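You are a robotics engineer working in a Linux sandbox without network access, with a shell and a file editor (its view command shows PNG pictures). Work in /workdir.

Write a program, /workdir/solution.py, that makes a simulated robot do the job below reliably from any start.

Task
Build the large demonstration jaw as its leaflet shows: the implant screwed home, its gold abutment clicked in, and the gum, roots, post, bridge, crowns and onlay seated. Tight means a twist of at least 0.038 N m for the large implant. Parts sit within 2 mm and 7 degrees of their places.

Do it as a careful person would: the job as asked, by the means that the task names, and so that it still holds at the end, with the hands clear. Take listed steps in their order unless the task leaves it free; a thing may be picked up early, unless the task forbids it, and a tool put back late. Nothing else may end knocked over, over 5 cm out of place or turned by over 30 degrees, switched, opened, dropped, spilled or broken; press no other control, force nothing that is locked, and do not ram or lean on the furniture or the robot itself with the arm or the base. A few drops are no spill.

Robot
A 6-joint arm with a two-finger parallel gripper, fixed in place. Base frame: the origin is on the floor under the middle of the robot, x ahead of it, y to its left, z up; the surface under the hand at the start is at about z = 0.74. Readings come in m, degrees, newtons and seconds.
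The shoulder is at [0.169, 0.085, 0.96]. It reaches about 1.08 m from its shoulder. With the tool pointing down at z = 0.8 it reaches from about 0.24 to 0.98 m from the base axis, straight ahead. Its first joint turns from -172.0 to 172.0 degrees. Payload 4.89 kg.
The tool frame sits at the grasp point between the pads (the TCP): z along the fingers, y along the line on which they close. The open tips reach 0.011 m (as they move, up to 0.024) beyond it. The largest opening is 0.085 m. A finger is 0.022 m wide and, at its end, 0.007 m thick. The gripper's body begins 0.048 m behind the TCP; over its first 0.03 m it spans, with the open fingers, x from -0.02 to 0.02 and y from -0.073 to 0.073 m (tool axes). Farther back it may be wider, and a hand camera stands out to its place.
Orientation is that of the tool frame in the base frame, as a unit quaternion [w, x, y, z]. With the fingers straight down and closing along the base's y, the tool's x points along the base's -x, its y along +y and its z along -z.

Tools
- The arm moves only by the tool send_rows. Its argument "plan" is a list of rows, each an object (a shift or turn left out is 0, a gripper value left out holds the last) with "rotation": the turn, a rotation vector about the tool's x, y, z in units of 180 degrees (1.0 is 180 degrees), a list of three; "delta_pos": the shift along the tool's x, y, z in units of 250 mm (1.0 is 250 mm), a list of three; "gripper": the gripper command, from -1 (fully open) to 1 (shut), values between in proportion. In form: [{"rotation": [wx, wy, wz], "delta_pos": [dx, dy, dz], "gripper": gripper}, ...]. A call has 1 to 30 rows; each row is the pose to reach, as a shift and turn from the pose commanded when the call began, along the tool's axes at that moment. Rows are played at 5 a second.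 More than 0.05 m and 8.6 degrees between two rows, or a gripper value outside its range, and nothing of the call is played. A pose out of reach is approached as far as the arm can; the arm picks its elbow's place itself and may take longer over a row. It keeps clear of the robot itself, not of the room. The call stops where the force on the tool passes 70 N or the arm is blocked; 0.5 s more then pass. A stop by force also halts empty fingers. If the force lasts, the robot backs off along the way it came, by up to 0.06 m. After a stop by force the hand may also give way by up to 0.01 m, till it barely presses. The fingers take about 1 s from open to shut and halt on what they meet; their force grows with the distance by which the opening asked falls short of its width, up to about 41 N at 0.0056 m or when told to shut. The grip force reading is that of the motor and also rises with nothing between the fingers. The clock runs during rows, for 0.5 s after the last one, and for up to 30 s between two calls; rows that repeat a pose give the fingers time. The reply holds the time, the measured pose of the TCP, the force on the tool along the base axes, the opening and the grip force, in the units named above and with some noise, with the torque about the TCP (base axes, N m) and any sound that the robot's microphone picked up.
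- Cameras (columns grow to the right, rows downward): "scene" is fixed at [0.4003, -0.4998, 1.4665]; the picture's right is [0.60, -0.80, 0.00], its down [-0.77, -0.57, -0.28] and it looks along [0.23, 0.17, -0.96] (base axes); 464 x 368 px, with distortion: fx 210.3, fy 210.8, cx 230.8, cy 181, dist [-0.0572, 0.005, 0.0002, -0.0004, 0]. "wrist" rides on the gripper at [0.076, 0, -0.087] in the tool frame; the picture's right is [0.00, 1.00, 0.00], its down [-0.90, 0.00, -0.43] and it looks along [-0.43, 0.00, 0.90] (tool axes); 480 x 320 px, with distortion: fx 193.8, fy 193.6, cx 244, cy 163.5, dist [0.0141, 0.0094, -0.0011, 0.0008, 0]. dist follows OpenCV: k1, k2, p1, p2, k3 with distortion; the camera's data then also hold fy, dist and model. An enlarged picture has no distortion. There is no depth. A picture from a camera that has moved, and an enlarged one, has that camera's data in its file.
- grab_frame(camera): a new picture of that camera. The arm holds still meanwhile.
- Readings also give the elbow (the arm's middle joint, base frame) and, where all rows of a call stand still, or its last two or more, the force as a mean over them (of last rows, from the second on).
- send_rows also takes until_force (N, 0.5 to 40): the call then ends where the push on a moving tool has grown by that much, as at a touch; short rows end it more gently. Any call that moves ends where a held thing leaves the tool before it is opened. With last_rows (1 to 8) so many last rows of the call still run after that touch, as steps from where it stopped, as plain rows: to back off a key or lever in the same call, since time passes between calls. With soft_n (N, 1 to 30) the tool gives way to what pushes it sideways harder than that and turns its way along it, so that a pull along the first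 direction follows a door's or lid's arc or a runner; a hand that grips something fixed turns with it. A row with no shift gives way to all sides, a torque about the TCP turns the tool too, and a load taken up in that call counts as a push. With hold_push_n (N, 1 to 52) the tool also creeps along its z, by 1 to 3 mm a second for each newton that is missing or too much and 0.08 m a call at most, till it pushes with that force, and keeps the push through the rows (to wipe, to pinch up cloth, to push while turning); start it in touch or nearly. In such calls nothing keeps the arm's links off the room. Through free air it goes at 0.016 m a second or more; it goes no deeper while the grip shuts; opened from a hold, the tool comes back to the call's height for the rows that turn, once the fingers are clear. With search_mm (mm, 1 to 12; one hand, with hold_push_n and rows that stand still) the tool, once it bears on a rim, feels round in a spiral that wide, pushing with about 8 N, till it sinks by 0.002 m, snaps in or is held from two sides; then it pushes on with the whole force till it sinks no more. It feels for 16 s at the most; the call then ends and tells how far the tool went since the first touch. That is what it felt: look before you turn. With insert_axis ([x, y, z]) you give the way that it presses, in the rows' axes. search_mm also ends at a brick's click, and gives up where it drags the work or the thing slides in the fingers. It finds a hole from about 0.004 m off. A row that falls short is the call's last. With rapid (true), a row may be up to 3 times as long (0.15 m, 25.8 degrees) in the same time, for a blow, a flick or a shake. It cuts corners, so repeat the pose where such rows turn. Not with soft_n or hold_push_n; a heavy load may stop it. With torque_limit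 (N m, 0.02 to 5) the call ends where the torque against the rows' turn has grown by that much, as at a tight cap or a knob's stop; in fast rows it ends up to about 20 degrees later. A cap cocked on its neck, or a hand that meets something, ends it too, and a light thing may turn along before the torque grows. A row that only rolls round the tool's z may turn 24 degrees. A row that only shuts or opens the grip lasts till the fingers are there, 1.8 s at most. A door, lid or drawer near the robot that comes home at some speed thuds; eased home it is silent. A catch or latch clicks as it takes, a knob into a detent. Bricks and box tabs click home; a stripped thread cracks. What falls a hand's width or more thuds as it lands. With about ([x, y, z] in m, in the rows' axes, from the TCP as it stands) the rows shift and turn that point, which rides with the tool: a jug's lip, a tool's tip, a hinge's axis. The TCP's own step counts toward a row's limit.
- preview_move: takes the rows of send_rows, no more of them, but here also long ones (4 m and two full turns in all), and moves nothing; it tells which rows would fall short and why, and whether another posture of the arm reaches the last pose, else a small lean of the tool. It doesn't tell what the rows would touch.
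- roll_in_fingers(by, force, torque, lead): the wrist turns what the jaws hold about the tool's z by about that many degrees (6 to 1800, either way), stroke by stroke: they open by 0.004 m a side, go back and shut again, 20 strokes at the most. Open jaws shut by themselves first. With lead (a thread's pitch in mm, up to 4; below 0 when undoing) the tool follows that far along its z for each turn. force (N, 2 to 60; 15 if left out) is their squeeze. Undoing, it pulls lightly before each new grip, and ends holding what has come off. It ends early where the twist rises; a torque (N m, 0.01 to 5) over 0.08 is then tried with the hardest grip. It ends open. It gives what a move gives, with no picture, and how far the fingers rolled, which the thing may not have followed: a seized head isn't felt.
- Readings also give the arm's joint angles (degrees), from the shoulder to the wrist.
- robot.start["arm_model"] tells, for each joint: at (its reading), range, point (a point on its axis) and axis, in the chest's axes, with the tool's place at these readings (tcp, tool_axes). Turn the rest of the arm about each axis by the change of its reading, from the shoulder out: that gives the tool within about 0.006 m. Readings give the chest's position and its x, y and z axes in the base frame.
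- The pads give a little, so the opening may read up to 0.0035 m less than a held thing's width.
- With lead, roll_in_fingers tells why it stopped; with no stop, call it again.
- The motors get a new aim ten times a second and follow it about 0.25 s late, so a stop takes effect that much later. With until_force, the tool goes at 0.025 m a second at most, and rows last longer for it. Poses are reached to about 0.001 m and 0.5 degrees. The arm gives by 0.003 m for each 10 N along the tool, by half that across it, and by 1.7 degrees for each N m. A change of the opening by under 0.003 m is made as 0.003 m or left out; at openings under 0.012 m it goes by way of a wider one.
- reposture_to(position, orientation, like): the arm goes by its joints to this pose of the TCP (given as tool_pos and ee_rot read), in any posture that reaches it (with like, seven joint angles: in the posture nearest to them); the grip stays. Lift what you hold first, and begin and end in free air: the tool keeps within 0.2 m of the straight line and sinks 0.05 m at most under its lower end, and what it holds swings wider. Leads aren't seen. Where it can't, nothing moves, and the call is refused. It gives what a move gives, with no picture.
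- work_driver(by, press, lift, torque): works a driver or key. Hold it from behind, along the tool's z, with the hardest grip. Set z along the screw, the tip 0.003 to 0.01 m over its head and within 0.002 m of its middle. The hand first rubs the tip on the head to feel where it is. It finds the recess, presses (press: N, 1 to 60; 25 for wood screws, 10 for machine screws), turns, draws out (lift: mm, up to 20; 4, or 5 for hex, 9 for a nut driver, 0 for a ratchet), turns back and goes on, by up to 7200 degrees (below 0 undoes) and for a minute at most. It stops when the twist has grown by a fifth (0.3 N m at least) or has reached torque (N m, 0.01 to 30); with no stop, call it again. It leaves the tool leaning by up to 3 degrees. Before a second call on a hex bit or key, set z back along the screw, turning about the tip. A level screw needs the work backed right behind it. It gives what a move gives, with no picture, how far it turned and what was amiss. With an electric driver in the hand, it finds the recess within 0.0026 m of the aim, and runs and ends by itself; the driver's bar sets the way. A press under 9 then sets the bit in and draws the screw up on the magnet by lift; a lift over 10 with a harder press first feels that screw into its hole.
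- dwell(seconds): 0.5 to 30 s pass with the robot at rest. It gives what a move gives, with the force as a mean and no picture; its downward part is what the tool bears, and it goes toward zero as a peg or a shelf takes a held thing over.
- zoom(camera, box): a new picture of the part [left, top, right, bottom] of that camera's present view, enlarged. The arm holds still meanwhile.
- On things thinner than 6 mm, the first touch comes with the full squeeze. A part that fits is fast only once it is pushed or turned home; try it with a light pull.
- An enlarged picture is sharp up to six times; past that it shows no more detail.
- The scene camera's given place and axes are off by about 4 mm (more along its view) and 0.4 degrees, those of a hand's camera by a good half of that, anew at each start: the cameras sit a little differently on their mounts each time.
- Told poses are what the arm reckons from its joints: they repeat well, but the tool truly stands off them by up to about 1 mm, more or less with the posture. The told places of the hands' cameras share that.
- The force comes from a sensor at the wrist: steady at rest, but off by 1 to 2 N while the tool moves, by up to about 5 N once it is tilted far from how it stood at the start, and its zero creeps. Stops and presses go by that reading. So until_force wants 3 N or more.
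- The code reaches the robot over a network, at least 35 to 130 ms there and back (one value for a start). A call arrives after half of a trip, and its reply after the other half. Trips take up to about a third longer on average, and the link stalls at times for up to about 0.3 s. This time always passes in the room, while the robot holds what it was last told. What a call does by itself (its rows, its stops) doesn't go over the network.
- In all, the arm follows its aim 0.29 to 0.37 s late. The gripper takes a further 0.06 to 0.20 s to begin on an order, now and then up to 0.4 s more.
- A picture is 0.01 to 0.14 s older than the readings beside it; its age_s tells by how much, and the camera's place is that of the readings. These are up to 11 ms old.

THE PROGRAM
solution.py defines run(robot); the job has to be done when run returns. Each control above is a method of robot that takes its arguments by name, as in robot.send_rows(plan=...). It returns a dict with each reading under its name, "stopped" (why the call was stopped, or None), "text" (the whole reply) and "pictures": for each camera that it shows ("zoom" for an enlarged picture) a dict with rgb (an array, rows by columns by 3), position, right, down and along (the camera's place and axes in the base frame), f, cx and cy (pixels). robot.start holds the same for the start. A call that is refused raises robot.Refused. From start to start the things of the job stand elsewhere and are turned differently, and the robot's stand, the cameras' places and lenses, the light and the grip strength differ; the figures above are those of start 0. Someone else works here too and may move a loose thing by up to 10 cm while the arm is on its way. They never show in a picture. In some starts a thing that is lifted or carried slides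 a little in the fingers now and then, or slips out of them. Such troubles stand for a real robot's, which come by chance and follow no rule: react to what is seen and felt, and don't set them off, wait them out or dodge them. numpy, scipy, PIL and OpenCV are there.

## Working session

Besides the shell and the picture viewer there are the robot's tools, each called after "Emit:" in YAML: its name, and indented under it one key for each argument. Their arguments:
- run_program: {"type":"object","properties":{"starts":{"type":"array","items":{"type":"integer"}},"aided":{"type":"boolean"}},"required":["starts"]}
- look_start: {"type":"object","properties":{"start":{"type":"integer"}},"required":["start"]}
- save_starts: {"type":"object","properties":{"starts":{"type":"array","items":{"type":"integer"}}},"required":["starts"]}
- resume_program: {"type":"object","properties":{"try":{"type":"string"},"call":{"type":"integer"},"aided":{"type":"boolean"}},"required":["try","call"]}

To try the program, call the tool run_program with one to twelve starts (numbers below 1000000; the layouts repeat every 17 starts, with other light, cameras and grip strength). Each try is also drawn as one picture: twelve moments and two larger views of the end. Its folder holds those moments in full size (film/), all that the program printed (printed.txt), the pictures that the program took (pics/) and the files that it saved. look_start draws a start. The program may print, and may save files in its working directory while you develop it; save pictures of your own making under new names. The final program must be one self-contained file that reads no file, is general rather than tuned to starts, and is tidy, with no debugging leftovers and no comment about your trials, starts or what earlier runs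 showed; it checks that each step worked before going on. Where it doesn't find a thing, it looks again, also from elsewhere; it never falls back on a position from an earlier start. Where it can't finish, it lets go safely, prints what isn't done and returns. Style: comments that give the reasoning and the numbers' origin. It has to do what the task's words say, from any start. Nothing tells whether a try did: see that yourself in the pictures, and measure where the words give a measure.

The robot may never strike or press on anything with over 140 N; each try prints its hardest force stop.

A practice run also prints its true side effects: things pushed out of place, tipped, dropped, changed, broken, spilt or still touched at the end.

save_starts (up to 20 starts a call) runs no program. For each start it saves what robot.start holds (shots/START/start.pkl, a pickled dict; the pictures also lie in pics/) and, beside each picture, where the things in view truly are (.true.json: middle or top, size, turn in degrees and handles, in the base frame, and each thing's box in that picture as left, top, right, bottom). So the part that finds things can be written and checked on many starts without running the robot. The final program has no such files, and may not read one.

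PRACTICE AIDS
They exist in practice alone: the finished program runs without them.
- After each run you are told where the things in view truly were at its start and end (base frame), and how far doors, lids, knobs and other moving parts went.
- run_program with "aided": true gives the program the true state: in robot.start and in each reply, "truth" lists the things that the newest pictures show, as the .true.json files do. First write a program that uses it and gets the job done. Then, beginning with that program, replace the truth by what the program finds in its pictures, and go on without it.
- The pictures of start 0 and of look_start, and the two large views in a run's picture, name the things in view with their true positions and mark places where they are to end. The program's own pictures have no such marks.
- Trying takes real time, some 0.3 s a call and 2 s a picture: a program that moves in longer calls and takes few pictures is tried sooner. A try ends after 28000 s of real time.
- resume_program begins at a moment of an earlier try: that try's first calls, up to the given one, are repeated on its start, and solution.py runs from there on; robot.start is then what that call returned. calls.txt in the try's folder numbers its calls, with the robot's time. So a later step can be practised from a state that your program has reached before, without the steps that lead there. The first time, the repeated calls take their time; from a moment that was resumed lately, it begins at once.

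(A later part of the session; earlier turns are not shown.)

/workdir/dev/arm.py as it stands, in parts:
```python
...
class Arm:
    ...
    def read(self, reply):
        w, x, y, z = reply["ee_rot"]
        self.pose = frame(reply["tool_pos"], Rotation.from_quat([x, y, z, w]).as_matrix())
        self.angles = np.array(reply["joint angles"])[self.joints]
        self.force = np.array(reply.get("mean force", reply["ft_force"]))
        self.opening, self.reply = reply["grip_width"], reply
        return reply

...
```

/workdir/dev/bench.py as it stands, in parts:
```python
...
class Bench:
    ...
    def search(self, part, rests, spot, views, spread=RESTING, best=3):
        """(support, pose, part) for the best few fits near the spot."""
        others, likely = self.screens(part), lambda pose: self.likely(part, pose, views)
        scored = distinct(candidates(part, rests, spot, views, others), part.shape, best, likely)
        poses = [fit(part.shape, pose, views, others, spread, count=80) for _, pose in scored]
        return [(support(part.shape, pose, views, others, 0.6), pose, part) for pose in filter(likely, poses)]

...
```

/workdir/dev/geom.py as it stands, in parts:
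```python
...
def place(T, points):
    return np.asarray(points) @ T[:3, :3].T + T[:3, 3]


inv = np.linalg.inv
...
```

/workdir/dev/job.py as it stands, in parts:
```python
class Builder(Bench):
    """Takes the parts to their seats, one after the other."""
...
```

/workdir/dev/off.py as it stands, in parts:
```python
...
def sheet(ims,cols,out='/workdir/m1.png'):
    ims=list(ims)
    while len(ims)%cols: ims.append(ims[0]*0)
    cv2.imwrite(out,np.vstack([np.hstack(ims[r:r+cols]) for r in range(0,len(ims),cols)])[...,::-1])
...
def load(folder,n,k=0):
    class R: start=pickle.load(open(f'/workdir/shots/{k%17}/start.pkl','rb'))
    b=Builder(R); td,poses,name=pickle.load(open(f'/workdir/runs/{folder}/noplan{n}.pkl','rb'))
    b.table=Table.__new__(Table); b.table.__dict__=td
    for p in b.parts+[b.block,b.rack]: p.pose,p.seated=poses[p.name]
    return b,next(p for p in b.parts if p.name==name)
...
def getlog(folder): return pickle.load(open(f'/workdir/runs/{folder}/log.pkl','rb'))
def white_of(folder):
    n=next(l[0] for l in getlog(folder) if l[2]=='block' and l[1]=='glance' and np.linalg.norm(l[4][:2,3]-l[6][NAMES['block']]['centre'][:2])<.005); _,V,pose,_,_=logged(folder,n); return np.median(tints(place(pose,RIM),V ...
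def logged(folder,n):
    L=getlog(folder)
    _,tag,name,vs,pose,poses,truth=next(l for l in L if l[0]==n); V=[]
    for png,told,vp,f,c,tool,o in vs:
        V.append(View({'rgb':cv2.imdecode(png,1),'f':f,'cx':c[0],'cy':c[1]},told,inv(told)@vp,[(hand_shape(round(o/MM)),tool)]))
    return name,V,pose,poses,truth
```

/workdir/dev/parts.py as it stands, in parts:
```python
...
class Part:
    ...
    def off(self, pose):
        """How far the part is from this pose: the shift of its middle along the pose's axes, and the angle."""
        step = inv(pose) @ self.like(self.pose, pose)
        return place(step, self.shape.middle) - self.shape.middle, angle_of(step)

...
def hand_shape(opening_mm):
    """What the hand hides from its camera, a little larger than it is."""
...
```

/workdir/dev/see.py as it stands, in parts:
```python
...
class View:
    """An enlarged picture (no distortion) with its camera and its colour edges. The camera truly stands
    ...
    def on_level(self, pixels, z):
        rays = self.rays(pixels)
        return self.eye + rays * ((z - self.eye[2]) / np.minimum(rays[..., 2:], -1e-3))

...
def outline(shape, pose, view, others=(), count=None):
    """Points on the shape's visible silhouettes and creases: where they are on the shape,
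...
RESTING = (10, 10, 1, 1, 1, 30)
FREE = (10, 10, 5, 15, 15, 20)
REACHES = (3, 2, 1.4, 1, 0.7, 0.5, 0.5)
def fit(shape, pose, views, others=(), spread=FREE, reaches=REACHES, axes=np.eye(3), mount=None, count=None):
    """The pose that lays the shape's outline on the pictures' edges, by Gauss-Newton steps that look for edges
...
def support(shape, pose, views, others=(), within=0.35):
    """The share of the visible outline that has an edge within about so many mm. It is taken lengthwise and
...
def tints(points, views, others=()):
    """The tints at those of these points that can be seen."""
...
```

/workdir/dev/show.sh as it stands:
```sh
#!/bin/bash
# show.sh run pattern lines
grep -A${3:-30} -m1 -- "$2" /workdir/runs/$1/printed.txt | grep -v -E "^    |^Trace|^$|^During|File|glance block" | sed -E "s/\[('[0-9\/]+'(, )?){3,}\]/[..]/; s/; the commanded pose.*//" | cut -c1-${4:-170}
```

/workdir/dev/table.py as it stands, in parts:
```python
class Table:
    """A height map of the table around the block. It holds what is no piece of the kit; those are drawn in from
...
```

```bash
cd /workdir/dev; cat see.py; cat lib.py off.py t_inspect.py; ls /workdir; ls /workdir/tries 2>/dev/null | tail -20
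```

```text
def camera_pose(picture):
    axes = np.c_[picture["right"], picture["down"], picture["along"]]
    return frame(picture["position"], Rotation.from_matrix(axes).as_matrix())


class View:
    """An enlarged picture (no distortion) with its camera and its colour edges. The camera truly stands
    off its told pose by the mount; blockers are bodies that may hide things."""

    def __init__(self, picture, told=None, mount=np.eye(4), blockers=()):
        self.told = camera_pose(picture) if told is None else told
        self.set_mount(mount)
        self.f, self.centre = picture["f"], np.array([picture["cx"], picture["cy"]])
        self.rgb = picture["rgb"]
        self.size = np.array(self.rgb.shape[1::-1])
        self.blockers = list(blockers)

    def set_mount(self, mount):
        self.pose = self.told @ mount
        self.R, self.eye = self.pose[:3, :3], self.pose[:3, 3]

    def project(self, points):
        q = (np.asarray(points) - self.eye) @ self.R
        depth = np.maximum(q[..., 2], 0.005)
        return self.centre + self.f * q[..., :2] / depth[..., None], depth

    def rays(self, pixels):
        q = (np.asarray(pixels, float) - self.centre) / self.f
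        return np.concatenate([q, np.ones(q.shape[:-1] + (1,))], -1) @ self.R.T

    def on_level(self, pixels, z):
        rays = self.rays(pixels)
        return self.eye + rays * ((z - self.eye[2]) / np.minimum(rays[..., 2:], -1e-3))

    def inside(self, pixels, margin=0):
        return np.all((pixels >= margin) & (pixels <= self.size - 1 - margin), -1)

    @cached_property
    def tensor(self):
        return edge_tensor(self.rgb)

    @lru_cache(32)
    def directions(self, blur):
        return directions(self.tensor, blur)

    @cached_property
    def tint(self):
        """Per pixel: how yellow and how green it is, as log ratios that shade doesn't change."""
        r, g, b = cv2.split(np.log(cv2.GaussianBlur(self.rgb.astype(np.float32), (0, 0), 1.5) + 4))
        return np.dstack([r - b, g - (r + b) / 2])


def edge_tensor(rgb, valid=slice(None)):
    """Per pixel: the squared colour gradient in units of the picture's grain, as its doubled-angle
    vector and its size. Soft shadows are filtered out."""
    r, g, b = cv2.split(rgb.astype(np.float32))
    light = cv2.GaussianBlur((r + g + b) / 3, (0, 0), 8) + 40
    total = 0
    for channel in ((r + g + b) / 3, r - g, (r + g) / 2 - b):
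        channel = (cv2.GaussianBlur(channel, (0, 0), 1.0) - 0.7 * cv2.GaussianBlur(channel, (0, 0), 4)) / light
        gx, gy = cv2.Sobel(channel, -1, 1, 0) / 8, cv2.Sobel(channel, -1, 0, 1) / 8
        grain = max(np.percentile((gx * gx + gy * gy)[valid], 40) * 2, 0.0012 ** 2)
        total = total + np.dstack([gx * gx - gy * gy, 2 * gx * gy, gx * gx + gy * gy]) / np.float32(grain)
    return total


def directions(tensor, blur):
    """The edges' doubled-angle vectors, all clear ones of about the same length, blurred by so many pixels."""
    return cv2.GaussianBlur(tensor[..., :2] / (tensor[..., 2:] + 5 ** 2), (0, 0), blur)


def sample(image, pixels):
    pixels = np.asarray(pixels, np.float32)
    flat = pixels.reshape(-1, 2)
    rows = -(-len(flat) // 1024)
    grid = np.zeros((max(rows, 1) * 1024, 2), np.float32)
    grid[:len(flat)] = flat
    out = cv2.remap(image, grid.reshape(-1, 1024, 2), None, cv2.INTER_LINEAR)
    return out.reshape((-1,) + image.shape[2:])[:len(flat)].reshape(pixels.shape[:-1] + image.shape[2:])


def hidden(view, pixels, depth, bodies, slack=0.0012):
    """Which of these points lie behind one of the bodies, (shape, pose) each."""
    out = np.zeros(len(pixels), bool)
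    if not len(pixels):
        return out
    low, high = pixels.min(0), pixels.max(0)
    for shape, pose in bodies:
        uv, z = view.project(place(pose, shape.points))
        if np.any(uv.max(0) < low) or np.any(uv.min(0) > high):
            continue
        tri = uv[shape.faces]
        e1, e2 = tri[:, 1] - tri[:, 0], tri[:, 2] - tri[:, 0]
        det = e1[:, 0] * e2[:, 1] - e1[:, 1] * e2[:, 0]
        keep = (det < -1e-6) & np.all(tri.max(1) > low, 1) & np.all(tri.min(1) < high, 1)
        if not keep.any():
            continue
        e1, e2, det, corner, w = e1[keep], e2[keep], det[keep], tri[keep, 0], 1 / z[shape.faces[keep]]
        ka, kb = np.array([e2[:, 1], -e2[:, 0]]) / det, np.array([-e1[:, 1], e1[:, 0]]) / det
        a, b = pixels @ ka - (corner.T * ka).sum(0), pixels @ kb - (corner.T * kb).sum(0)
        i, j = np.nonzero((a > 1e-3) & (b > 1e-3) & (a + b < 0.999))
        near = 1 / (w[j, 0] + a[i, j] * (w[j, 1] - w[j, 0]) + b[i, j] * (w[j, 2] - w[j, 0]))
        out[i[near < depth[i] - slack]] = True
    return out


def outline(shape, pose, view, others=(), count=None):
    """Points on the shape's visible silhouettes and creases: where they are on the shape,
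    their pixels and their unit normals in the picture."""
    eye, count = place(inv(pose), view.eye), count or shape.samples
    to_eye = eye - shape.points[shape.edges[:, 0]]
    facing = np.einsum("esk,ek->es", shape.normals[shape.sides], to_eye) > 0
    chosen = shape.edges[(facing[:, 0] != facing[:, 1]) | (shape.sharp & facing.any(1))]
    uv = view.project(place(pose, shape.points))[0]
    step = uv[chosen[:, 1]] - uv[chosen[:, 0]]
    length = np.linalg.norm(step, axis=1)
    ends = np.cumsum(length)
    along = (np.arange(count) + 0.5) / count * ends[-1]
    which = np.searchsorted(ends, along)
    share = (1 - (ends[which] - along) / length[which])[:, None]
    local = shape.points[chosen[which, 0]] * (1 - share) + shape.points[chosen[which, 1]] * share
    pixels, depth = view.project(place(pose, local))
    normals = step[which, ::-1] * [1, -1] / length[which, None]
    keep = view.inside(pixels, 3)
    keep[keep] = ~hidden(view, pixels[keep], depth[keep], [(shape, pose), *others, *view.blockers])
    return local[keep], pixels[keep], normals[keep]


def strength(view, pixels, normals):
    """The edge strength across these normals, in grains; the pixels may have further axes."""
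    t = sample(view.tensor, pixels)
    c, s = normals[..., 0] ** 2 - normals[..., 1] ** 2, 2 * normals[..., 0] * normals[..., 1]
    return np.sqrt(np.maximum(t[..., 0] * c + t[..., 1] * s, 0))


def match_edges(view, pixels, normals, reach):
    """Along each normal, the offset (px) of the likeliest edge within reach, and its weight (0 to 1)."""
    steps = np.arange(-np.ceil(reach) - 1, np.ceil(reach) + 2)
    s = strength(view, pixels[:, None] + steps[:, None] * normals[:, None], normals[:, None])
    left, mid, right = s[:, :-2], s[:, 1:-1], s[:, 2:]
    weight = np.where((mid >= left) & (mid > right), mid ** 2 / (mid ** 2 + 4 ** 2), 0)
    best = np.argmax(weight * (1 + 0.15 * np.log1p(mid)) * np.exp(-0.7 * (steps[1:-1] / reach) ** 2), 1)
    i = np.arange(len(s))
    left, mid, right = left[i, best], mid[i, best], right[i, best]
    fine = np.clip((right - left) / (2 * np.maximum(2 * mid - left - right, 1e-6)), -0.5, 0.5)
    return steps[best + 1] + fine, weight[i, best]


def edge_terms(shape, pose, view, others, reach, count=None):
    """For each visible outline point: its place, the pixels by which it moves across the edge per
    metre of shift, the offset of the edge found there, its weight, and the pixels per metre.
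    reach is in metres."""
    local, pixels, normals = outline(shape, pose, view, others, count)
    points = place(pose, local)
    depth = (points - view.eye) @ view.R[:, 2]
    scale = view.f / np.median(depth) if len(depth) else 1.0
    offset, weight = match_edges(view, pixels, normals, max(reach * scale, 1.5))
    slope = np.c_[normals, -((pixels - view.centre) * normals).sum(1) / view.f] * (view.f / depth)[:, None]
    return points, slope @ view.R.T, offset, weight, scale


def twist(step, about=np.zeros(3)):
    """The pose change for a shift and a rotation vector, turning about this point."""
    R = Rotation.from_rotvec(step[3:6]).as_matrix()
    return frame(about - R @ about + step[:3], R)


# How far a fit may leave its first guess: mm along x, y, z and degrees about them.
LEVEL = (20, 20, 0.01, 0.01, 0.01, 30)
RESTING = (10, 10, 1, 1, 1, 30)
FREE = (10, 10, 5, 15, 15, 20)
REACHES = (3, 2, 1.4, 1, 0.7, 0.5, 0.5)


def fit(shape, pose, views, others=(), spread=FREE, reaches=REACHES, axes=np.eye(3), mount=None, count=None):
    """The pose that lays the shape's outline on the pictures' edges, by Gauss-Newton steps that look for edges
    within ever smaller reaches (mm). The spread counts along these axes. Given the camera's mount, it is
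    fitted too, and returned as well."""
    both = np.kron(np.eye(2), axes)
    prior = both @ np.diag(1 / (np.array(spread) * np.repeat([MM, np.pi / 180], 3)) ** 2) @ both.T
    guess, size = pose, 6 if mount is None else 12
    for reach in reaches:
        middle = place(pose, shape.middle)
        moved = np.r_[middle - place(guess, shape.middle), turn_of(pose @ inv(guess))]
        H, g = np.diag([0.0] * 6 + [1e5] * 3 + [1e4] * 3), np.zeros(12)
        H[:6, :6], g[:6] = prior, -prior @ moved
        for view in views:
            if mount is not None:
                view.set_mount(mount)
            points, slope, offset, weight, scale = edge_terms(shape, pose, view, others, reach * MM, count)
            J = np.c_[slope, np.cross(points - middle, slope),
                      -slope @ view.R, -np.cross(points - view.eye, slope) @ view.R]
            # Neighbouring points share their errors, so about five of them count as one.
            scatter = max(0.35 * reach * MM * scale, 0.7)
            weight = 0.2 * weight / (scatter ** 2 + offset ** 2)
            H += J.T @ (J * weight[:, None])
            g += J.T @ (weight * offset)
        step = np.linalg.solve(H[:size, :size], g[:size])
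        pose = twist(step, middle) @ pose
        if mount is not None:
            mount = mount @ twist(step[6:])
    return pose if mount is None else (pose, mount)


def support(shape, pose, views, others=(), within=0.35):
    """The share of the visible outline that has an edge within about so many mm. It is taken lengthwise and
    crosswise, so that a pair of parallel edges doesn't pass for a long part."""
    found, whole = np.zeros(2), np.zeros(2)
    for view in views:
        _, pixels, normals = outline(shape, pose, view, others)
        if len(pixels):
            tolerance = max(within * MM * view.f / np.linalg.norm(place(pose, shape.middle) - view.eye), 0.7)
            offset, weight = match_edges(view, pixels, normals, 2 * tolerance)
            ways = (normals @ np.linalg.eigh(normals.T @ normals)[1]) ** 2
            found, whole = found + weight * np.exp(-0.5 * (offset / tolerance) ** 2) @ ways, whole + ways.sum(0)
    overall = found.sum() / max(whole.sum(), 1)
    return np.sqrt(np.prod((found + 4 * overall) / (whole + 4))) * min(1, whole.sum() / 40)


def tints(points, views, others=()):
    """The tints at those of these points that can be seen."""
    found = [np.zeros((0, 2))]
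    for view in views:
        pixels, depth = view.project(points)
        seen = view.inside(pixels, 2) & ~hidden(view, pixels, depth, [*others, *view.blockers])
        found.append(sample(view.tint, pixels[seen]))
    return np.vstack(found)


def without(view, bodies):
    """The view with the edges of these known bodies wiped out, so that they can't pass for those of a part."""
    keep, wiped = np.ones(view.tensor.shape[:2], np.uint8), copy(view)
    for shape, pose in bodies:
        for pixel in outline(shape, pose, view, bodies, 1500)[1]:
            cv2.circle(keep, pixel.round().astype(int), 2, 0, -1)
    wiped.tensor = view.tensor * keep[..., None]
    return wiped


def refit(shape, pose, views, others, spreads, **options):
    """The best (support, pose) of fits with these spreads, each with the handicap that a freer fit has to make up."""
    poses = [(fit(shape, pose, views, others, spread, **options), handicap) for spread, handicap in spreads.items()]
    return max(((support(shape, T, views, others) - handicap, T) for T, handicap in poses), key=first)


def first(entry):
    return entry[0]


class Eye:
    """The wrist camera. Its told place is about 1 mm off the tool's told pose, so it is reckoned from the tool."""

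    def __init__(self, robot, arm):
        self.robot, self.arm = robot, arm
        self.whole = View(robot.start["pictures"]["wrist"])
        self.in_tool, self.mount = inv(arm.pose) @ self.whole.told, np.eye(4)

    def take(self, box):
        picture = self.robot.zoom(camera="wrist", box=[int(round(edge)) for edge in box])["pictures"]["zoom"]
        # The picture's axes are told more finely than the tool's quaternion.
        tool = self.arm.pose = frame(self.arm.pose[:3, 3], camera_pose(picture)[:3, :3] @ self.in_tool[:3, :3].T)
        return View(picture, tool @ self.in_tool, self.mount, [(hand_shape(round(self.arm.opening / MM)), tool)])

    def take_of(self, shape, pose, margin=0.008):
        """The smallest picture that holds this body; a box under a sixth of the view would show no more."""
        q = place(inv(self.arm.pose @ self.in_tool) @ pose, shape.points)
        scale = self.whole.f / np.maximum(q[:, 2:], 0.03)
        pixels = self.whole.centre + q[:, :2] * scale
        low, high = np.clip([(pixels - margin * scale).min(0), (pixels + margin * scale).max(0)], 0, self.whole.size)
        half = self.whole.size / 2 * np.clip(((high - low) / self.whole.size).max(), 1 / 6, 1)
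        middle = np.clip((low + high) / 2, half, self.whole.size - half)
        return self.take([*(middle - half), *(middle + half)])
exec(open('/workdir/dev/off.py').read())
def swept(folder,n):
    state,mount,vs,truth=pickle.load(open(f'/workdir/runs/{folder}/sweep{n}.pkl','rb'))
    k=int(folder.split('start')[1])
    class R: start=pickle.load(open(f'/workdir/shots/{k%17}/start.pkl','rb'))
    b=Builder(R); b.eye.mount=mount
    for p in b.parts+[b.block,b.rack]: p.pose,p.seated,p.brought,p.not_at=state[p.name][:4]
    V=[View({'rgb':cv2.imdecode(png,1),'f':f,'cx':c[0],'cy':c[1]},told,mount,[(hand_shape(85),tool)]) for png,told,f,c,tool in vs]
    b.sweep=lambda block:V; b.table=True; b.white=white_of(folder)
    for p in b.parts: p.guessed=True
    return b,V,truth
def wrong(b,truth):
    out=[]
    for p in b.parts:
        t=truth.get(NAMES.get(p.name,p.name))
        if t and not p.seated and (p.pose is None or np.linalg.norm(p.middle-t['centre'])>.012):
            out.append((p.name,'true',place(inv(b.block.pose),t['centre'])*1000//1,t['tilt'],p.pose is not None and place(inv(b.block.pose),p.middle)*1000//1))
    return out
def crops(V,point,size=120,out=240,n=4):
    ims=[]
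    for v in facing(V,point,n):
        c=v.project(point)[0]; k=out/size
        ims.append(cv2.warpAffine(np.uint8(np.clip(v.rgb*1.3,0,255)),np.array([[k,0,out/2-k*c[0]],[0,k,out/2-k*c[1]]]),(out,out),flags=cv2.INTER_CUBIC))
    return ims+[ims[0]*0]*(n-len(ims))
def rv(T): return np.degrees(Rotation.from_matrix(T[:3,:3]).as_rotvec())
def unpack(vs): return [View({'rgb':cv2.imdecode(png,1),'f':f,'cx':c[0],'cy':c[1]},told,np.eye(4),[(hand_shape(85),tool)]) for png,told,f,c,tool in vs]
def cal(k):
    V,C,B,level,T0,T1=pickle.load(open(f'/workdir/runs/030_start{k}/cal.pkl','rb')); return unpack(V),unpack(C),B,level,T1
def rep(tag,B,m,W,T):
    for v in W: v.set_mount(m)
    t=T[NAMES['block']]; print('  ',tag,(m[:3,3]*1000).round(1),rv(m),'z %.1f'%(B[2,3]*1000),((B[:2,3]-t['centre'][:2])*1000).round(1),'%.0f'%wrap(yaw_of(B)-t['yaw']),[int(100*support(BLOCK,B,[v])) for v in W],flush=True)
ALL=(43,49,54,55,56,57,58,59,61,62,63,66)
import os
def first_sweep(k):
    class R: start=pickle.load(open(f'/workdir/shots/{k%17}/start.pkl','rb'))
    b=Builder(R); f=f'/workdir/data/cal{k}.pkl'
    if k>=43: V,C,B,level,T=cal(k)
    else: V,T,_=survey(k); C=CAL; B=fit(BLOCK,tpose(T[NAMES['block']]),V,(),(10,10,8,.01,.01,5),(6,4)+REACHES); level=.7398
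    if not os.path.exists(f):
        W=[v for v in V if any(v in facing(V,place(B,[x,0,.03]),4) for x in (-.07,0,.07))]+C; b.block.pose=B
        b.align(W,[np.array([x,y,0])*MM for x,y in product((0,-5,5),repeat=2)]); b.align(W,[UP*(level-b.block.pose[2,3])]); pickle.dump((b.block.pose,b.eye.mount),open(f,'wb'))
    b.block.pose,b.eye.mount=pickle.load(open(f,'rb'))
    for v in V: v.set_mount(b.eye.mount)
    b.sweep=lambda block:V; b.table=True; b.white=np.median(tints(place(b.block.pose,RIM),V),0)
    return b,V,T
def case(a):
    if ':' not in a: return first_sweep(int(a))
    f,n=a.split(':'); b,V,T=swept('029_start'+f if '_' not in f else f,int(n))
    if os.path.exists(f'/workdir/data/cal{f}.pkl'):
        b.eye.mount=pickle.load(open(f'/workdir/data/cal{f}.pkl','rb'))[1]
        for v in V: v.set_mount(b.eye.mount)
    return b,V,T
import pickle,sys,time
for f in ('head','geom','shapes','see','find','arm','parts','table','bench','plan','job'): exec(open(f'/workdir/dev/{f}.py').read())
np.set_printoptions(precision=2,suppress=True,linewidth=200)
NAMES={'implant':'large implant','gum':'gum strip','canine root':'hollow canine root','post':'core post','abutment':'implant abutment','bridge':'large bridge','pointed crown':'large pointed crown','implant crown':'large implant crown','onlay':'molar onlay','block':'demonstration jaw block','rack':'root rack'}
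def survey(k):
    L=pickle.load(open(f'/workdir/data/survey{k}.pkl','rb'))
    if k<17: return [View(p) for p,_ in L['views']],L['truth'],View(L['scene'])
    V=[View(p,told,np.eye(4),[(hand_shape(round(o/MM)),tool)]) for p,told,tool,o in L['views']]
    global CAL; CAL=V[L['n']:]
    return V[:L['n']],L['truth'],View(L['scene'])
def tpose(t,z=.7405): return frame([t['centre'][0],t['centre'][1],z],rot(UP,t['yaw']))
def sheet(ims,cols,out='/workdir/m1.png'):
    ims=list(ims)
    while len(ims)%cols: ims.append(ims[0]*0)
    cv2.imwrite(out,np.vstack([np.hstack(ims[r:r+cols]) for r in range(0,len(ims),cols)])[...,::-1])
def setup(k):
    V,T,S=survey(k); B=tpose(T[NAMES['block']])
    if k>=17:
        W=facing(V,B[:3,3]+UP*.03)+CAL; B=fit(BLOCK,B,W,(),(10,10,8,.01,.01,10),(6,4,3),count=300); B[2,3]=.7405; B,mount=fit(BLOCK,B,W,(),LEVEL,(6,4)+REACHES,mount=np.eye(4),count=300)
        print('  cal',(B[:2,3]-T[NAMES['block']]['centre'][:2])*1000,mount[:3,3]*1000,'%.2f'%angle_of(mount),['%.2f'%support(BLOCK,B,[v]) for v in W])
        for v in V: v.set_mount(mount)
    bodies=[(BLOCK,B)]+[(s,fit(s,tpose(T[NAMES[n]],B[2,3]),V,spread=LEVEL)) for s,n in ((RACK,'rack'),(GUM,'gum'))]
    return V,T,B,bodies

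def overlay(shape,pose,v,others=(),size=110,out=220):
    c=v.project(place(pose,shape.middle))[0]; k=out/size
    im=cv2.warpAffine(np.uint8(np.clip(v.rgb*1.4,0,255)),np.array([[k,0,out/2-k*c[0]],[0,k,out/2-k*c[1]]]),(out,out),flags=cv2.INTER_CUBIC)
    for u in outline(shape,pose,v,others,70)[1]: cv2.circle(im,tuple((((u-c)*k+out/2)*8).astype(int)),7,(0,255,255),-1,cv2.LINE_AA,3)
    return im

def load(folder,n,k=0):
    class R: start=pickle.load(open(f'/workdir/shots/{k%17}/start.pkl','rb'))
    b=Builder(R); td,poses,name=pickle.load(open(f'/workdir/runs/{folder}/noplan{n}.pkl','rb'))
    b.table=Table.__new__(Table); b.table.__dict__=td
    for p in b.parts+[b.block,b.rack]: p.pose,p.seated=poses[p.name]
    return b,next(p for p in b.parts if p.name==name)
RIM=[[x,y,.052] for x in np.arange(-.08,.08,.002) for y in (-.019,.019)]
@lru_cache(4)
def getlog(folder): return pickle.load(open(f'/workdir/runs/{folder}/log.pkl','rb'))
def white_of(folder):
    n=next(l[0] for l in getlog(folder) if l[2]=='block' and l[1]=='glance' and np.linalg.norm(l[4][:2,3]-l[6][NAMES['block']]['centre'][:2])<.005); _,V,pose,_,_=logged(folder,n); return np.median(tints(place(pose,RIM),V),0)
def logged(folder,n):
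    L=getlog(folder)
    _,tag,name,vs,pose,poses,truth=next(l for l in L if l[0]==n); V=[]
    for png,told,vp,f,c,tool,o in vs:
        V.append(View({'rgb':cv2.imdecode(png,1),'f':f,'cx':c[0],'cy':c[1]},told,inv(told)@vp,[(hand_shape(round(o/MM)),tool)]))
    return name,V,pose,poses,truth
exec(open('/workdir/dev/off.py').read())
def offline(folder,n):
    name,V,pose,poses,truth=logged(folder,n)
    class R: start=pickle.load(open(f'/workdir/shots/0/start.pkl','rb'))
    b=Builder(R)
    for p in b.parts+[b.block,b.rack]: p.pose,p.seated=poses[p.name]
    T=Table.__new__(Table); T.level=b.block.pose[2,3]; T.corner=b.block.pose[:3,3]-[.62,.62,0]; T.top=np.ones((620,620),bool); T.heights=np.zeros((620,620),np.float32)
    b.table=T; b.white=white_of(folder); p=next(p for p in b.parts if p.name==name); p.pose=pose; b.close_views=lambda part:V; t0=time.time()
    try: b.inspect(p)
    except Trouble as e: print(e); p.pose=pose
    t=truth.get(NAMES.get(name,name)); O=b.screens(p)
    print(folder,n,name,'%.2f -> %.2f'%(support(p.shape,pose,V,O),support(*p.body,V,O)),'tilt %.0f/%s'%(angle_between(p.pose[:3,2],UP),t['tilt']),(p.middle-t['centre'])*1000,'%.0fs'%(time.time()-t0))
    ims=[]
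    for v in V:
        im=np.uint8(np.clip(v.rgb*1.3,0,255)).copy()
        for u in outline(*p.body,v,O,130)[1]: cv2.circle(im,tuple((u*8).astype(int)),7,(0,255,255),-1,cv2.LINE_AA,3)
        ims.append(im)
    return ims
if __name__=='__main__':
    ims=[]
    for a in sys.argv[1:]:
        f,n=a.split(':'); ims+=offline(f,int(n))
    sheet(ims,3)
data
dev
m1.png
m2.png
m3.png
pics
runs
shots
solution.py
start0
```

```bash
cd /workdir/dev; cat parts.py; cat dbg.py
```

```text
# The least and the most (yellow, green) of the kit's materials, against the block's white. Metal mirrors what is near.
IVORY, DENTINE, PINK = [(-0.15, -0.06), (0.22, 0.06)], [(0.18, 0), (0.55, 0.13)], [(0.15, -0.5), (0.55, -0.2)]
STEEL, GOLD, TOOTH = [(-0.45, -0.17), (0.27, 0.04)], [(0.48, -0.08), (1.4, 0.4)], [IVORY[0], DENTINE[1]]


class Part:
    """A piece of the kit. seat and home: its foot's x and z (mm) on the block and in the rack. grip: the height
    on it (mm) that the pads close on, and by how much the tips reach past that. twins: in how many turns about
    its axis it looks the same. catch: how far (mm) over its seat it comes to bear on a thread or a snap.
    slot: where in the rack it can be stood up, if not at home; it may be let go there from so high (drop, mm)
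    and so far from upright (slant, degrees)."""

    def __init__(self, name, shape, tints=None, seat=None, grip=None, twins=1, catch=0, home=None, slot=None,
                 drop=0, slant=0):
        self.name, self.shape, self.tints, self.twins = name, shape, tints, twins
        self.catch, self.drop, self.slant = catch * MM, drop * MM, slant
        self.seat, self.home, self.slot = [frame([at[0] * MM, 0, at[1] * MM]) if at else None
                                           for at in (seat, home, drop and (slot or home))]
        self.pose, self.guessed, self.not_at, self.bumps = None, False, [], 0
        self.brought, self.fast, self.seated = False, not catch, False
        if grip:
            self.grip, self.depth = np.array(grip) * MM

    @property
    def body(self):
        return self.shape, self.pose

    @property
    def middle(self):
        return place(self.pose, self.shape.middle)

    @cached_property
    def rests(self):
        """Upright, then every other way of lying that looks different, the likeliest first."""
        fallen = [self.shape.settled(tumble[:3, :3]) for tumble in self.tumbles]
        rests = [np.eye(4)]
        for R in sorted(fallen, key=lambda R: -sum(R[2] @ other[2] > 0.98 for other in fallen)):
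            if all(angle_between(R[2], twin[2, :3]) > 25 for rest in rests for twin in self.twins_of(rest)):
                rests.append(frame(R=R))
        return [self.shape.grounded(rest[:3, :3]) for rest in rests]

    @cached_property
    def leanings(self):
        """Lying with one end up on something low, such as the gum."""
        lying = [rest for rest in self.rests[1:4] if abs(rest[2, 2]) < 0.3 and self.shape.high[2] > 0.04]
        return [self.shape.grounded(rot(np.cross(rest[:3, 2], UP), pitch) @ rest[:3, :3])
                for rest in lying for pitch in (-14, 14, 24)]

    @cached_property
    def tumbles(self):
        """Every way up, 30 degrees apart, as it may have fallen against something."""
        return [self.shape.grounded(rot(EY, tilt) @ rot(UP, roll))
                for tilt in range(30, 181, 30) for roll in range(0, 360 // self.twins, 30)]

    def like(self, pose, other):
        """Of the poses that look the same as this one, the nearest to the other."""
        if self.twins == ROUND:
            z = pose[:3, 2]
            y = unit(np.cross(z, other[:3, 0]))
            return frame(pose[:3, 3], np.c_[np.cross(y, z), y, z]) if y.any() else pose
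        return min(self.twins_of(pose), key=lambda T: angle_of(inv(T) @ other))

    def twins_of(self, pose, least=1):
        count = max(self.twins, least)
        return [pose @ frame(R=rot(UP, 360 * k / count)) for k in range(count)]

    def lose(self):
        """It isn't here. If a survey took something else for it, the next is not to do so again."""
        self.not_at, self.pose = self.not_at + [self.middle] if self.guessed else self.not_at, None

    def off(self, pose):
        """How far the part is from this pose: the shift of its middle along the pose's axes, and the angle."""
        step = inv(pose) @ self.like(self.pose, pose)
        return place(step, self.shape.middle) - self.shape.middle, angle_of(step)

    def near(self, pose):
        """Whether it stands in or on this seat or slot, though perhaps not home or the wrong way round."""
        shift = self.off(pose)[0]
        return np.hypot(*shift[:2]) < 0.004 and shift[2] < 0.01 and self.pose[2, 2] > 0.98


ROUND = 24


def kit():
    """The parts in the order of the leaflet. The abutment's peg is short, so it is stood up in the implant's wide
    hole, where its flange rights it."""
    return [Part("implant", IMPLANT, STEEL, (-45.9, 24), (36, 5), ROUND, catch=5.6, home=(-23.5, 7.9), drop=14),
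            Part("gum", GUM, PINK, (0, 52), (4.5, 3.3)),
            Part("canine root", CANINE, DENTINE, (-70, 21), (41, 5), 2, home=(-70.5, 5), drop=16),
            Part("premolar root", PREMOLAR, DENTINE, (-22.1, 21), (42, 5), 2, home=(117.5, 5), drop=16),
            Part("molar root", MOLAR, DENTINE, (35.5, 21), (42, 5), 2, home=(-164.5, 5), drop=16),
            Part("drilled molar", DRILLED, TOOTH, (68.9, 21), (55, 6), home=(23.5, 5), drop=16),
            Part("post", POST, STEEL, (-70, 54), (19, 4), 2, home=(-117.5, 23), drop=9),
            Part("abutment", ABUTMENT, GOLD, (-45.9, 59.9), (15, 4), ROUND, catch=5.5, home=(70.5, 28.4),
                 slot=(-23.5, 27.6), drop=4, slant=28),
            Part("bridge", BRIDGE, IVORY, (9.2, 67), (12, 8)),
            Part("pointed crown", POINTED, IVORY, (-70, 67.4), (7, 4.5)),
            Part("implant crown", IMPLANT_CROWN, IVORY, (-45.9, 67.4), (12, 8)),
            Part("onlay", ONLAY, GOLD, (68.9, 73), (12, 2.8), home=(164.5, 28.4))]


def hand_boxes(grip, opening):
    """Boxes (x from, to, y from, to, z from, to; m) that hold one half of the hand while it closes from this
    opening to that grip: pad, its backing, knuckle, body, base, wrist and camera."""
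    inner, outer, tip = grip / 2 / MM, opening / 2 / MM, tip_reach(grip) / MM
    return MM * np.array([[-11, 11, inner, outer + 7.5, tip - 38, tip],
                          [-8, 8, inner + 2, outer + 14, tip - 40, tip - 6],
                          [-20, 20, inner + 2, outer + 31, tip - 62, tip - 36],
                          [-20, 20, 0, max(66, outer + 31), -100, -48],
                          [-42, 42, 0, 45, -250, -70],
                          [35, 102, 0, 26, -125, -70]])


@lru_cache(None)
def hand_shape(opening_mm):
    """What the hand hides from its camera, a little larger than it is."""
    solids = []
    for x0, x1, y0, y1, z0, z1 in hand_boxes(opening_mm * MM, opening_mm * MM)[:4] / MM:
        for side in (1, -1):
            solids.append([ring(z, x1 + 0.7, (y1 - y0) / 2 + 1, 0.1) + [0, side * (y0 + y1) / 2, 0]
                           for z in (z0, z1 + 0.7)])
    return Shape(solids)


@lru_cache(None)
def hand_cloud(grip_mm, opening_mm):
    """Points on the faces of the hand's boxes: 3 mm apart on the fingers, 8 mm on the rest."""
    points = []
    for number, box in enumerate(hand_boxes(grip_mm * MM, opening_mm * MM)):
        ends = box.reshape(3, 2)
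        steps = [np.linspace(a, b, int((b - a) / (0.003 if number < 2 else 0.008)) + 2) for a, b in ends]
        grid = np.stack(np.meshgrid(*steps), -1).reshape(-1, 3)
        points.append(grid[np.isclose(grid[..., None], ends).any((1, 2))])
    return np.vstack([np.vstack(points) * [1, side, 1] for side in (1, -1)])


# ---- development logging ----
import pickle, time, traceback
np.set_printoptions(precision=1, suppress=True, linewidth=200)
NAMES={'implant':'large implant','gum':'gum strip','canine root':'hollow canine root','post':'core post','abutment':'implant abutment','bridge':'large bridge','pointed crown':'large pointed crown','implant crown':'large implant crown','onlay':'molar onlay','block':'demonstration jaw block','rack':'root rack'}
class D: truth={}; calls=0; n=0; b=None; ctx=''; t=0
class Proxy:
    def __init__(s,r): s.r=r; s.start=r.start; s.Refused=r.Refused; s.note(r.start)
    def note(s,r):
        for t in r.get('truth') or []:
            o=D.truth.get(t['name'])
            if o and np.linalg.norm(np.subtract(o['centre'],t['centre']))>.012 and not (D.b and D.b.held and NAMES.get(D.b.held.name,D.b.held.name)==t['name']) and t['name']!=getattr(D,'last',None): print('   ## MOVED',t['name'],np.subtract(t['centre'],o['centre'])*1000,'tilt',t.get('tilt'),'call',D.calls)
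            D.truth[t['name']]=t
    def __getattr__(s,n):
        def f(**k):
            r=getattr(s.r,n)(**k); D.calls+=1; s.note(r); D.t=r.get('time_s',D.t)
            if 'tool_pos' in r: D.file.write('%d %s %s %s %s F %s M %s w %.1f %s\n'%(D.calls,n,len(k.get('plan',[])),{a:b for a,b in k.items() if a!='plan'},np.array(r['tool_pos'])*1000,r['ft_force'],r['moment'],r['grip_width']*1000,(r['stopped'] or '')[:40]))
            h=[l for l in r['text'].split('\n') if l.startswith('heard')]
            if h or (r['stopped'] and 'until_force' not in k) or 'search_mm' in k: print('   ##',D.calls,n,r['stopped'],h,[l for l in r['text'].split('\n') if 'search' in l or 'felt' in l or 'first touch' in l])
            if D.b and D.b.held: D.last=NAMES.get(D.b.held.name,D.b.held.name)
            return r
        return f
def rv(T): return np.degrees(Rotation.from_matrix(T[:3,:3]).as_rotvec())
def vs_truth(p,pose):
    t=D.truth.get(NAMES.get(p.name,p.name))
    if not t: return ''
    return 'err %s yaw %.0f tilt %s/%.0f'%((place(pose,p.shape.middle)-t['centre'])*1000,wrap(yaw_of(pose)-t['yaw']),t.get('tilt'),angle_between(pose[:3,2],UP))
_refit=refit
def refit(shape,pose,views,others,spreads,**o):
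    poses=[fit(shape,pose,views,others,s,**o) for s in spreads]; sc=[support(shape,T,views,others) for T in poses]
    D.scores+=['/'.join('%.0f'%(100*x) for x in sc)]*(len(spreads)>1 or 'axes' not in o); D.views=views; D.others=others
    r=_refit(shape,pose,views,others,spreads,**o); D.fits.append((shape,r[1],r[0])); return r
def dump(tag,name):
    if not D.fits or not D.views: return
    shape,pose,_=max(D.fits,key=lambda f:f[2]); ims=[]
    for v in D.views:
        im=np.uint8(np.clip(v.rgb[...,::-1]*1.3,0,255)).copy()
        for u in outline(shape,pose,v,D.others,110)[1]: cv2.circle(im,tuple((u*8).astype(int)),7,(255,255,0),-1,cv2.LINE_AA,3)
        ims.append(im)
    D.n+=1; cv2.imwrite('v%03d_%s_%s.jpg'%(D.n,tag,name.replace(' ','_')),np.hstack(ims))
    D.log.append((D.n,tag,name,[(cv2.imencode('.png',v.rgb)[1],v.told,v.pose,v.f,v.centre,v.blockers[0][1],D.b.arm.opening) for v in D.views],pose,{p.name:(p.pose,p.seated) for p in D.b.parts+[D.b.block,D.b.rack]},dict(D.truth)))
def hook(name,after):
    old=getattr(Builder,name)
    def new(s,*a,**k):
        D.scores=[]; D.fits=[]; before=(s.grip,a[0].pose if a and isinstance(a[0],Part) else None,s.held); r=None
        try: r=old(s,*a,**k); return r
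        finally:
            try: after(s,before,r,*a)
            except Exception: traceback.print_exc()
    setattr(Builder,name,new)
def a_inspect(s,b,r,p):
    if p.pose is None: print(' inspect',p.name,D.scores,'LOST')
    else:
        sh,an=p.off(s.seat_of(p)); print(' inspect',p.name,D.scores,'seat %s %.1f'%(sh*1000,an) if np.linalg.norm(sh)<.02 else place(inv(s.block.pose),p.middle)*1000,vs_truth(p,p.pose),'call',D.calls)
    dump('inspect',p.name)
def a_glance(s,b,r,p):
    print('  glance',p.name,D.scores,(place(p.pose,p.shape.middle)-place(b[1],p.shape.middle))*1000,'%.2f'%angle_of(inv(p.pose)@b[1])); dump('glance',p.name)
def a_sight(s,b,r,p):
    if s.held and s.arm.pose[2,3]-s.over(s.arm.pose)[2,3]<-.021 or r is None: print('  sight',p.name,D.scores,r is not None and (place(r,p.shape.middle)-p.middle)*1000); dump('sight',p.name)
def a_grip(s,b,r):
    if s.held: print('  in hand',D.scores,(place(s.grip,s.held.shape.middle)-place(b[0],s.held.shape.middle))*1000,rv(s.grip@inv(b[0])),vs_truth(s.held,s.arm.pose@s.grip)); dump('held',s.held.name)
def a_hold(s,b,r,p,g): print('  hold %.1f of %.1f lean %.0f'%(s.arm.opening*1000,g.width*1000,angle_between(s.arm.pose[:3,2],-UP)),'call',D.calls)
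def a_lower(s,b,r,t,short,*a): print('  lower',r,place(inv(t),(s.arm.pose@s.grip)[:3,3])*1000,'short %.1f'%(short*1000),s.arm.force,'call',D.calls)
def a_survey(s,b,r):
    print('survey',D.calls,'#%d'%s.sweeps,'mount',s.eye.mount[:3,3]*1000,[(p.name,'MISSING' if p.pose is None else vs_truth(p,p.pose)) for p in s.parts+[s.block,s.rack] if p.pose is None or (NAMES.get(p.name,p.name) in D.truth and np.linalg.norm((p.middle-D.truth[NAMES.get(p.name,p.name)]['centre'])[:2])>.006)])
def a_install(s,b,r,p):
    print('==',p.name,p.seated,'call',D.calls,'t %.0f'%D.t,'real %.0f'%(time.time()-D.t0))
def a_click(s,b,r,t): print('   click %.1f'%(s.height_over(t)*1000))
for n,f in dict(inspect=a_inspect,glance=a_glance,sight=a_sight,measure_grip=a_grip,take_hold=a_hold,lower=a_lower,survey=a_survey,install=a_install,click=a_click).items(): hook(n,f)
_sweep=Builder.sweep
def sweep(s,block):
    state={p.name:(p.pose,p.seated,p.brought,p.not_at) for p in s.parts+[s.block,s.rack]}; V=_sweep(s,block)
    if s.table is not None:
        pickle.dump((state,s.eye.mount,[(cv2.imencode('.png',v.rgb)[1],v.told,v.f,v.centre,v.blockers[0][1]) for v in V],dict(D.truth)),open('sweep%d.pkl'%s.sweeps,'wb'))
    return V
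Builder.sweep=sweep
_next=next_move
def next_move(b,p,aside=False):
    t0=time.process_time(); m=_next(b,p,aside)
    if not m or not m[3]:
        print('  plan',p.name,m and (place(inv(b.block.pose),m[1][:3,3])*1000,'%.0f'%angle_between(m[1][:3,2],UP)),'%.0fs'%(time.process_time()-t0))
        t=copy(b.table); t.views=t.masks=None; D.k=getattr(D,'k',0)+1
        if not m: pickle.dump((t.__dict__,{q.name:(q.pose,q.seated) for q in b.parts+[b.block,b.rack]},p.name),open('noplan%d.pkl'%D.k,'wb'))
    return m
_init=Builder.__init__
def init(s,robot): _init(s,robot); D.b=s
Builder.__init__=init
def summary():
    T=D.truth; b=T.get(NAMES['block'])
    if b:
        B=frame([*b['centre'][:2],.7405],rot(UP,b['yaw']))
        for p in D.b.parts:
            t=T.get(NAMES.get(p.name,p.name))
            if t: print('END',p.name,(place(inv(B),t['centre'])-place(p.seat,p.shape.middle))*1000,wrap(t['yaw']-b['yaw']),t['tilt'])
_run=run
def run(robot):
    D.t0=time.time(); D.file=open('replies.txt','w',buffering=1); D.log=[]; D.truth={}; D.calls=D.n=0; D.b=None
    try: _run(Proxy(robot))
    except Exception: traceback.print_exc(); print(traceback.format_exc())
    summary()
    pickle.dump(D.log,open('log.pkl','wb'))
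    print(' '*3000)
```

```bash
cd /workdir/runs/032_start77; ls | head -20; cat printed.txt | head -40; cat pics/136*.json; ls pics | grep -c png; sed -n '50,90p;130,145p' calls.txt | cut -c1-200; cd /workdir/dev; ./show.sh 033_start77 "survey\|implant\|glance\|sight" 40 200
```

```text
calls.txt
film
film.png
pics
printed.txt
solution.py
implant: the rack has moved
implant: the implant is not where it was thought to be
implant: the implant is not where it was thought to be
implant: the implant is not where it was thought to be
implant: the implant is not where it was thought to be
implant: the implant is not where it was thought to be
implant: it was not found
Stopped: the implant could not be seated. Not done: implant, gum, canine root, premolar root, molar root, drilled molar, post, abutment, bridge, pointed crown, implant crown, onlay
{"position": [0.7633, -0.1627, 0.909], "right": [0.9474, 0.3198, 0.0035], "down": [0.2869, -0.8545, 0.4332], "along": [0.1415, -0.4094, -0.9014], "f": 642.8, "cx": 241.7, "cy": 480.1, "age_s": 0.021}196
50 63.9 s zoom
51 96.4 s send_rows
52 96.5 s zoom
53 99.2 s send_rows
54 99.2 s zoom
55 100.9 s send_rows
56 101.0 s zoom
57 104.8 s send_rows
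58 111.7 s send_rows
59 111.8 s zoom
60 113.1 s send_rows
61 117.2 s send_rows
62 119.0 s send_rows
63 123.1 s send_rows
64 124.2 s send_rows
65 129.5 s send_rows
66 129.6 s zoom
67 129.7 s zoom
68 131.0 s send_rows
69 134.1 s send_rows
70 135.8 s send_rows
71 135.8 s zoom
72 139.6 s send_rows
73 140.8 s send_rows
74 146.1 s send_rows
75 146.2 s zoom
76 148.8 s send_rows
77 152.8 s send_rows
78 154.3 s send_rows
79 155.5 s send_rows
80 156.6 s send_rows
81 159.7 s send_rows
82 159.8 s zoom
83 159.9 s zoom
84 162.0 s send_rows
85 162.0 s zoom
86 162.1 s zoom
87 164.2 s send_rows
88 164.3 s zoom
89 164.4 s zoom
90 166.5 s send_rows
130 231.4 s send_rows
131 231.5 s zoom
132 231.5 s zoom
133 233.8 s send_rows
134 233.9 s zoom
135 234.0 s zoom
136 235.7 s send_rows
137 235.8 s zoom
138 235.8 s zoom
139 237.9 s send_rows
140 237.9 s zoom
141 238.2 s zoom
142 240.3 s send_rows
143 240.5 s zoom
144 240.6 s zoom
145 242.7 s send_rows
survey 50 #1 mount [-3.4  1.7  0.2] []
 inspect implant [..] [-215.4  110.8    6.8] err [ 0.4 -0.5 -0.8] yaw 146 tilt 84/84 call 56
  plan implant (array([-45.4, -98.5,   7.9]), '0') 1s
  glance implant ['37'] [ 1.  -0.2 -0. ] 0.20
  hold 14.7 of 14.8 lean 35 call 62
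  glance rack ['35'] [ 0.3 -0.   0. ] 0.01
  in hand ['53/53/55'] [-0.2 -0.   0.3] [ 0.2  0.7 -0.2] err [-0.9 -0.3  0.2] yaw 178 tilt 1/1
  lower True [ 0.2 -0.3 14.2] short 13.9 [0.1 1.1 1.1] call 71
  sight rack [] [0. 0. 0.]
 inspect implant ['64/63'] [-45.2 -97.6  29.7] err [ 0.  -0.7  0.1] yaw 176 tilt 0/1 call 80
  glance implant ['71'] [-0.1  0.1 -0. ] 0.06
  hold 14.7 of 14.8 lean 1 call 85
  in hand ['73/73/73'] [-0.2  0.1  0.1] [ 0.4 -0.1 -0. ] err [ 0.5 -1.6 -1.2] yaw 176 tilt 1/0
  lower True [ 0.1 -0.1  6. ] short 0.0 [-0.2  0.   0.3] call 93
  sight block ['47'] [ 0. -0.  0.]
   ## 96 roll_in_fingers the twist at the wrist rose to the torque asked for [] []
   ## 99 send_rows stopped in row 3: the torque grew by the amount asked
 inspect implant ['59/59'] seat [-0.5  0.3  0.4] 0.6 err [ 0.7 -0.8 -0.7] yaw 176 tilt 0/1 call 108
== implant True call 108 t 266 real 417
 inspect gum ['59/59', '33/34'] [-16.7 122.3   5.6] err [ 0.  -0.5 -0. ] yaw 0 tilt 0/0 call 114
  glance gum ['56'] [ 0.3 -0.1 -0. ] 0.03
  hold 46.0 of 45.2 lean 0 call 120
  in hand ['50/60/61'] [-0.2  0.   1.3] [-0.   0.  -0.1] err [-0.5 -1.4 -1.2] yaw 0 tilt 0/0
  lower True [-0.1 -0.2  1. ] short 0.0 [-1.2  0.4 -1.4] call 129
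  sight block ['56'] [-0.2  0.1  0. ]
 inspect gum [..] seat [-0.6 -0.   1.1] 0.5 err [-0.5 -0.2  0.2] yaw -0 tilt 0/0 call 138
== gum True call 138 t 307 real 453
 inspect canine root ['60/60'] [-316.2   45.6   23.2] err [-0.7 -0.7 -0.4] yaw 179 tilt 0/0 call 144
  glance canine root ['64'] [ 0.1 -0.1 -0. ] 0.51
  hold 19.1 of 19.7 lean 0 call 149
canine root: it slipped out of the fingers
survey 188 #2 mount [-3.4  1.7  0.2] []
 inspect canine root [..] [-336.2   36.1    6.8] err [ 0.4 -0.7  0.2] yaw -180 tilt 82/82 call 194
  plan canine root (array([-91.7, -94.3,   5. ]), '0') 0s
  glance canine root ['57'] [-1.4 -0.2 -0. ] 0.04
  hold 19.1 of 19.7 lean 45 call 199
  glance rack ['69'] [-0.4 -0.2  0. ] 0.06
  in hand ['11/11/15'] [-9.7  0.1  7.6] [  0.2 -17.5  -0.2] err [ 0.  -0.1 -0. ] yaw 180 tilt 18/18
  lower True [-0.2  0.2  4.7] short 5.1 [-1.   1.4  0.5] call 206
```

```bash
cd /workdir/dev; export OMP_NUM_THREADS=1 OPENBLAS_NUM_THREADS=1; cat > t_77.py <<'E'
exec(open('/workdir/dev/off.py').read())
import json,glob
folder='033_start77'
L=getlog(folder)
n=next(l[0] for l in L if l[1]=='inspect' and l[2]=='implant')
name,V0,pose0,poses,truth=logged(folder,n)
mount=inv(V0[0].told)@V0[0].pose
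class R: start=pickle.load(open(f'/workdir/shots/{77%17}/start.pkl','rb'))
b=Builder(R)
for p in b.parts+[b.block,b.rack]: p.pose,p.seated=poses[p.name]
T=Table.__new__(Table); T.level=b.block.pose[2,3]; T.corner=b.block.pose[:3,3]-[.62,.62,0]; T.top=np.ones((620,620),bool); T.heights=np.zeros((620,620),np.float32)
b.table=T; b.white=white_of(folder); p=b.parts[0]
def pic(i):
    f=glob.glob(f'/workdir/runs/032_start77/pics/{i:03d}*.png')[0]
    d=json.load(open(f[:-4]+'.json')); d['rgb']=cv2.imread(f)[...,::-1].copy()
    v=View(d); tool=v.told@inv(b.eye.in_tool)
    return View(d,v.told,mount,[(hand_shape(85),tool)])
print('033',support(p.shape,pose0,V0),[support(p.shape,pose0,[v]) for v in V0], np.median(tints(place(pose0,p.shape.middle+.8*(p.shape.cloud-p.shape.middle)),V0),0)-b.white)
ims=[]
for ids in ((57,60,62),(136,138,140)):
    V=[pic(i) for i in ids]
    c=np.mean([v.on_level(v.size/2,.747) for v in V],0); print(c,[v.size for v in V])
    found=b.search(p,p.rests+p.leanings,np.r_[c[:2],T.level],V,FREE,8)
    print([round(f[0],2) for f in found])
    if found:
        pose=max(found,key=first)[1]
        for sp in (RESTING,FREE):
            P=fit(p.shape,pose,V,(),sp,(4,)+REACHES); print(support(p.shape,P,V),[round(support(p.shape,P,[v]),2) for v in V],np.median(tints(place(P,p.shape.middle+.8*(p.shape.cloud-p.shape.middle)),V),0)-b.white)
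    for v in V:
        im=np.uint8(np.clip(v.rgb*1.6,0,255)).copy()
        if found:
            for u in outline(p.shape,P,v,(),130)[1]: cv2.circle(im,tuple((u*8).astype(int)),7,(0,255,255),-1,cv2.LINE_AA,3)
        ims.append(cv2.resize(im,(480,320)))
sheet(ims,3)
E
python t_77.py
```

```text
033 0.42503981720809564 [np.float64(0.4111020760038992), np.float64(0.44886898725700813), np.float64(0.41435001329026944)] [-0.18 -0.03]
[ 0.74 -0.24  0.75] [array([480, 320]), array([480, 320]), array([480, 320])]
[np.float64(0.25), np.float64(0.14), np.float64(0.24), np.float64(0.26), np.float64(0.2), np.float64(0.2), np.float64(0.17), np.float64(0.06)]
0.2566894699911652 [np.float64(0.26), np.float64(0.0), np.float64(0.0)] [-0.08 -0.04]
0.26103314687747914 [np.float64(0.26), np.float64(0.0), np.float64(0.0)] [-0.08 -0.04]
[ 0.76 -0.16  0.75] [array([480, 320]), array([480, 320]), array([480, 320])]
[np.float64(0.39), np.float64(0.36), np.float64(0.22), np.float64(0.32), np.float64(0.22), np.float64(0.2), np.float64(0.31), np.float64(0.21)]
0.3710981846548493 [np.float64(0.35), np.float64(0.3), np.float64(0.46)] [-0.18 -0.03]
0.3725643826670496 [np.float64(0.35), np.float64(0.29), np.float64(0.48)] [-0.18 -0.03]
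```

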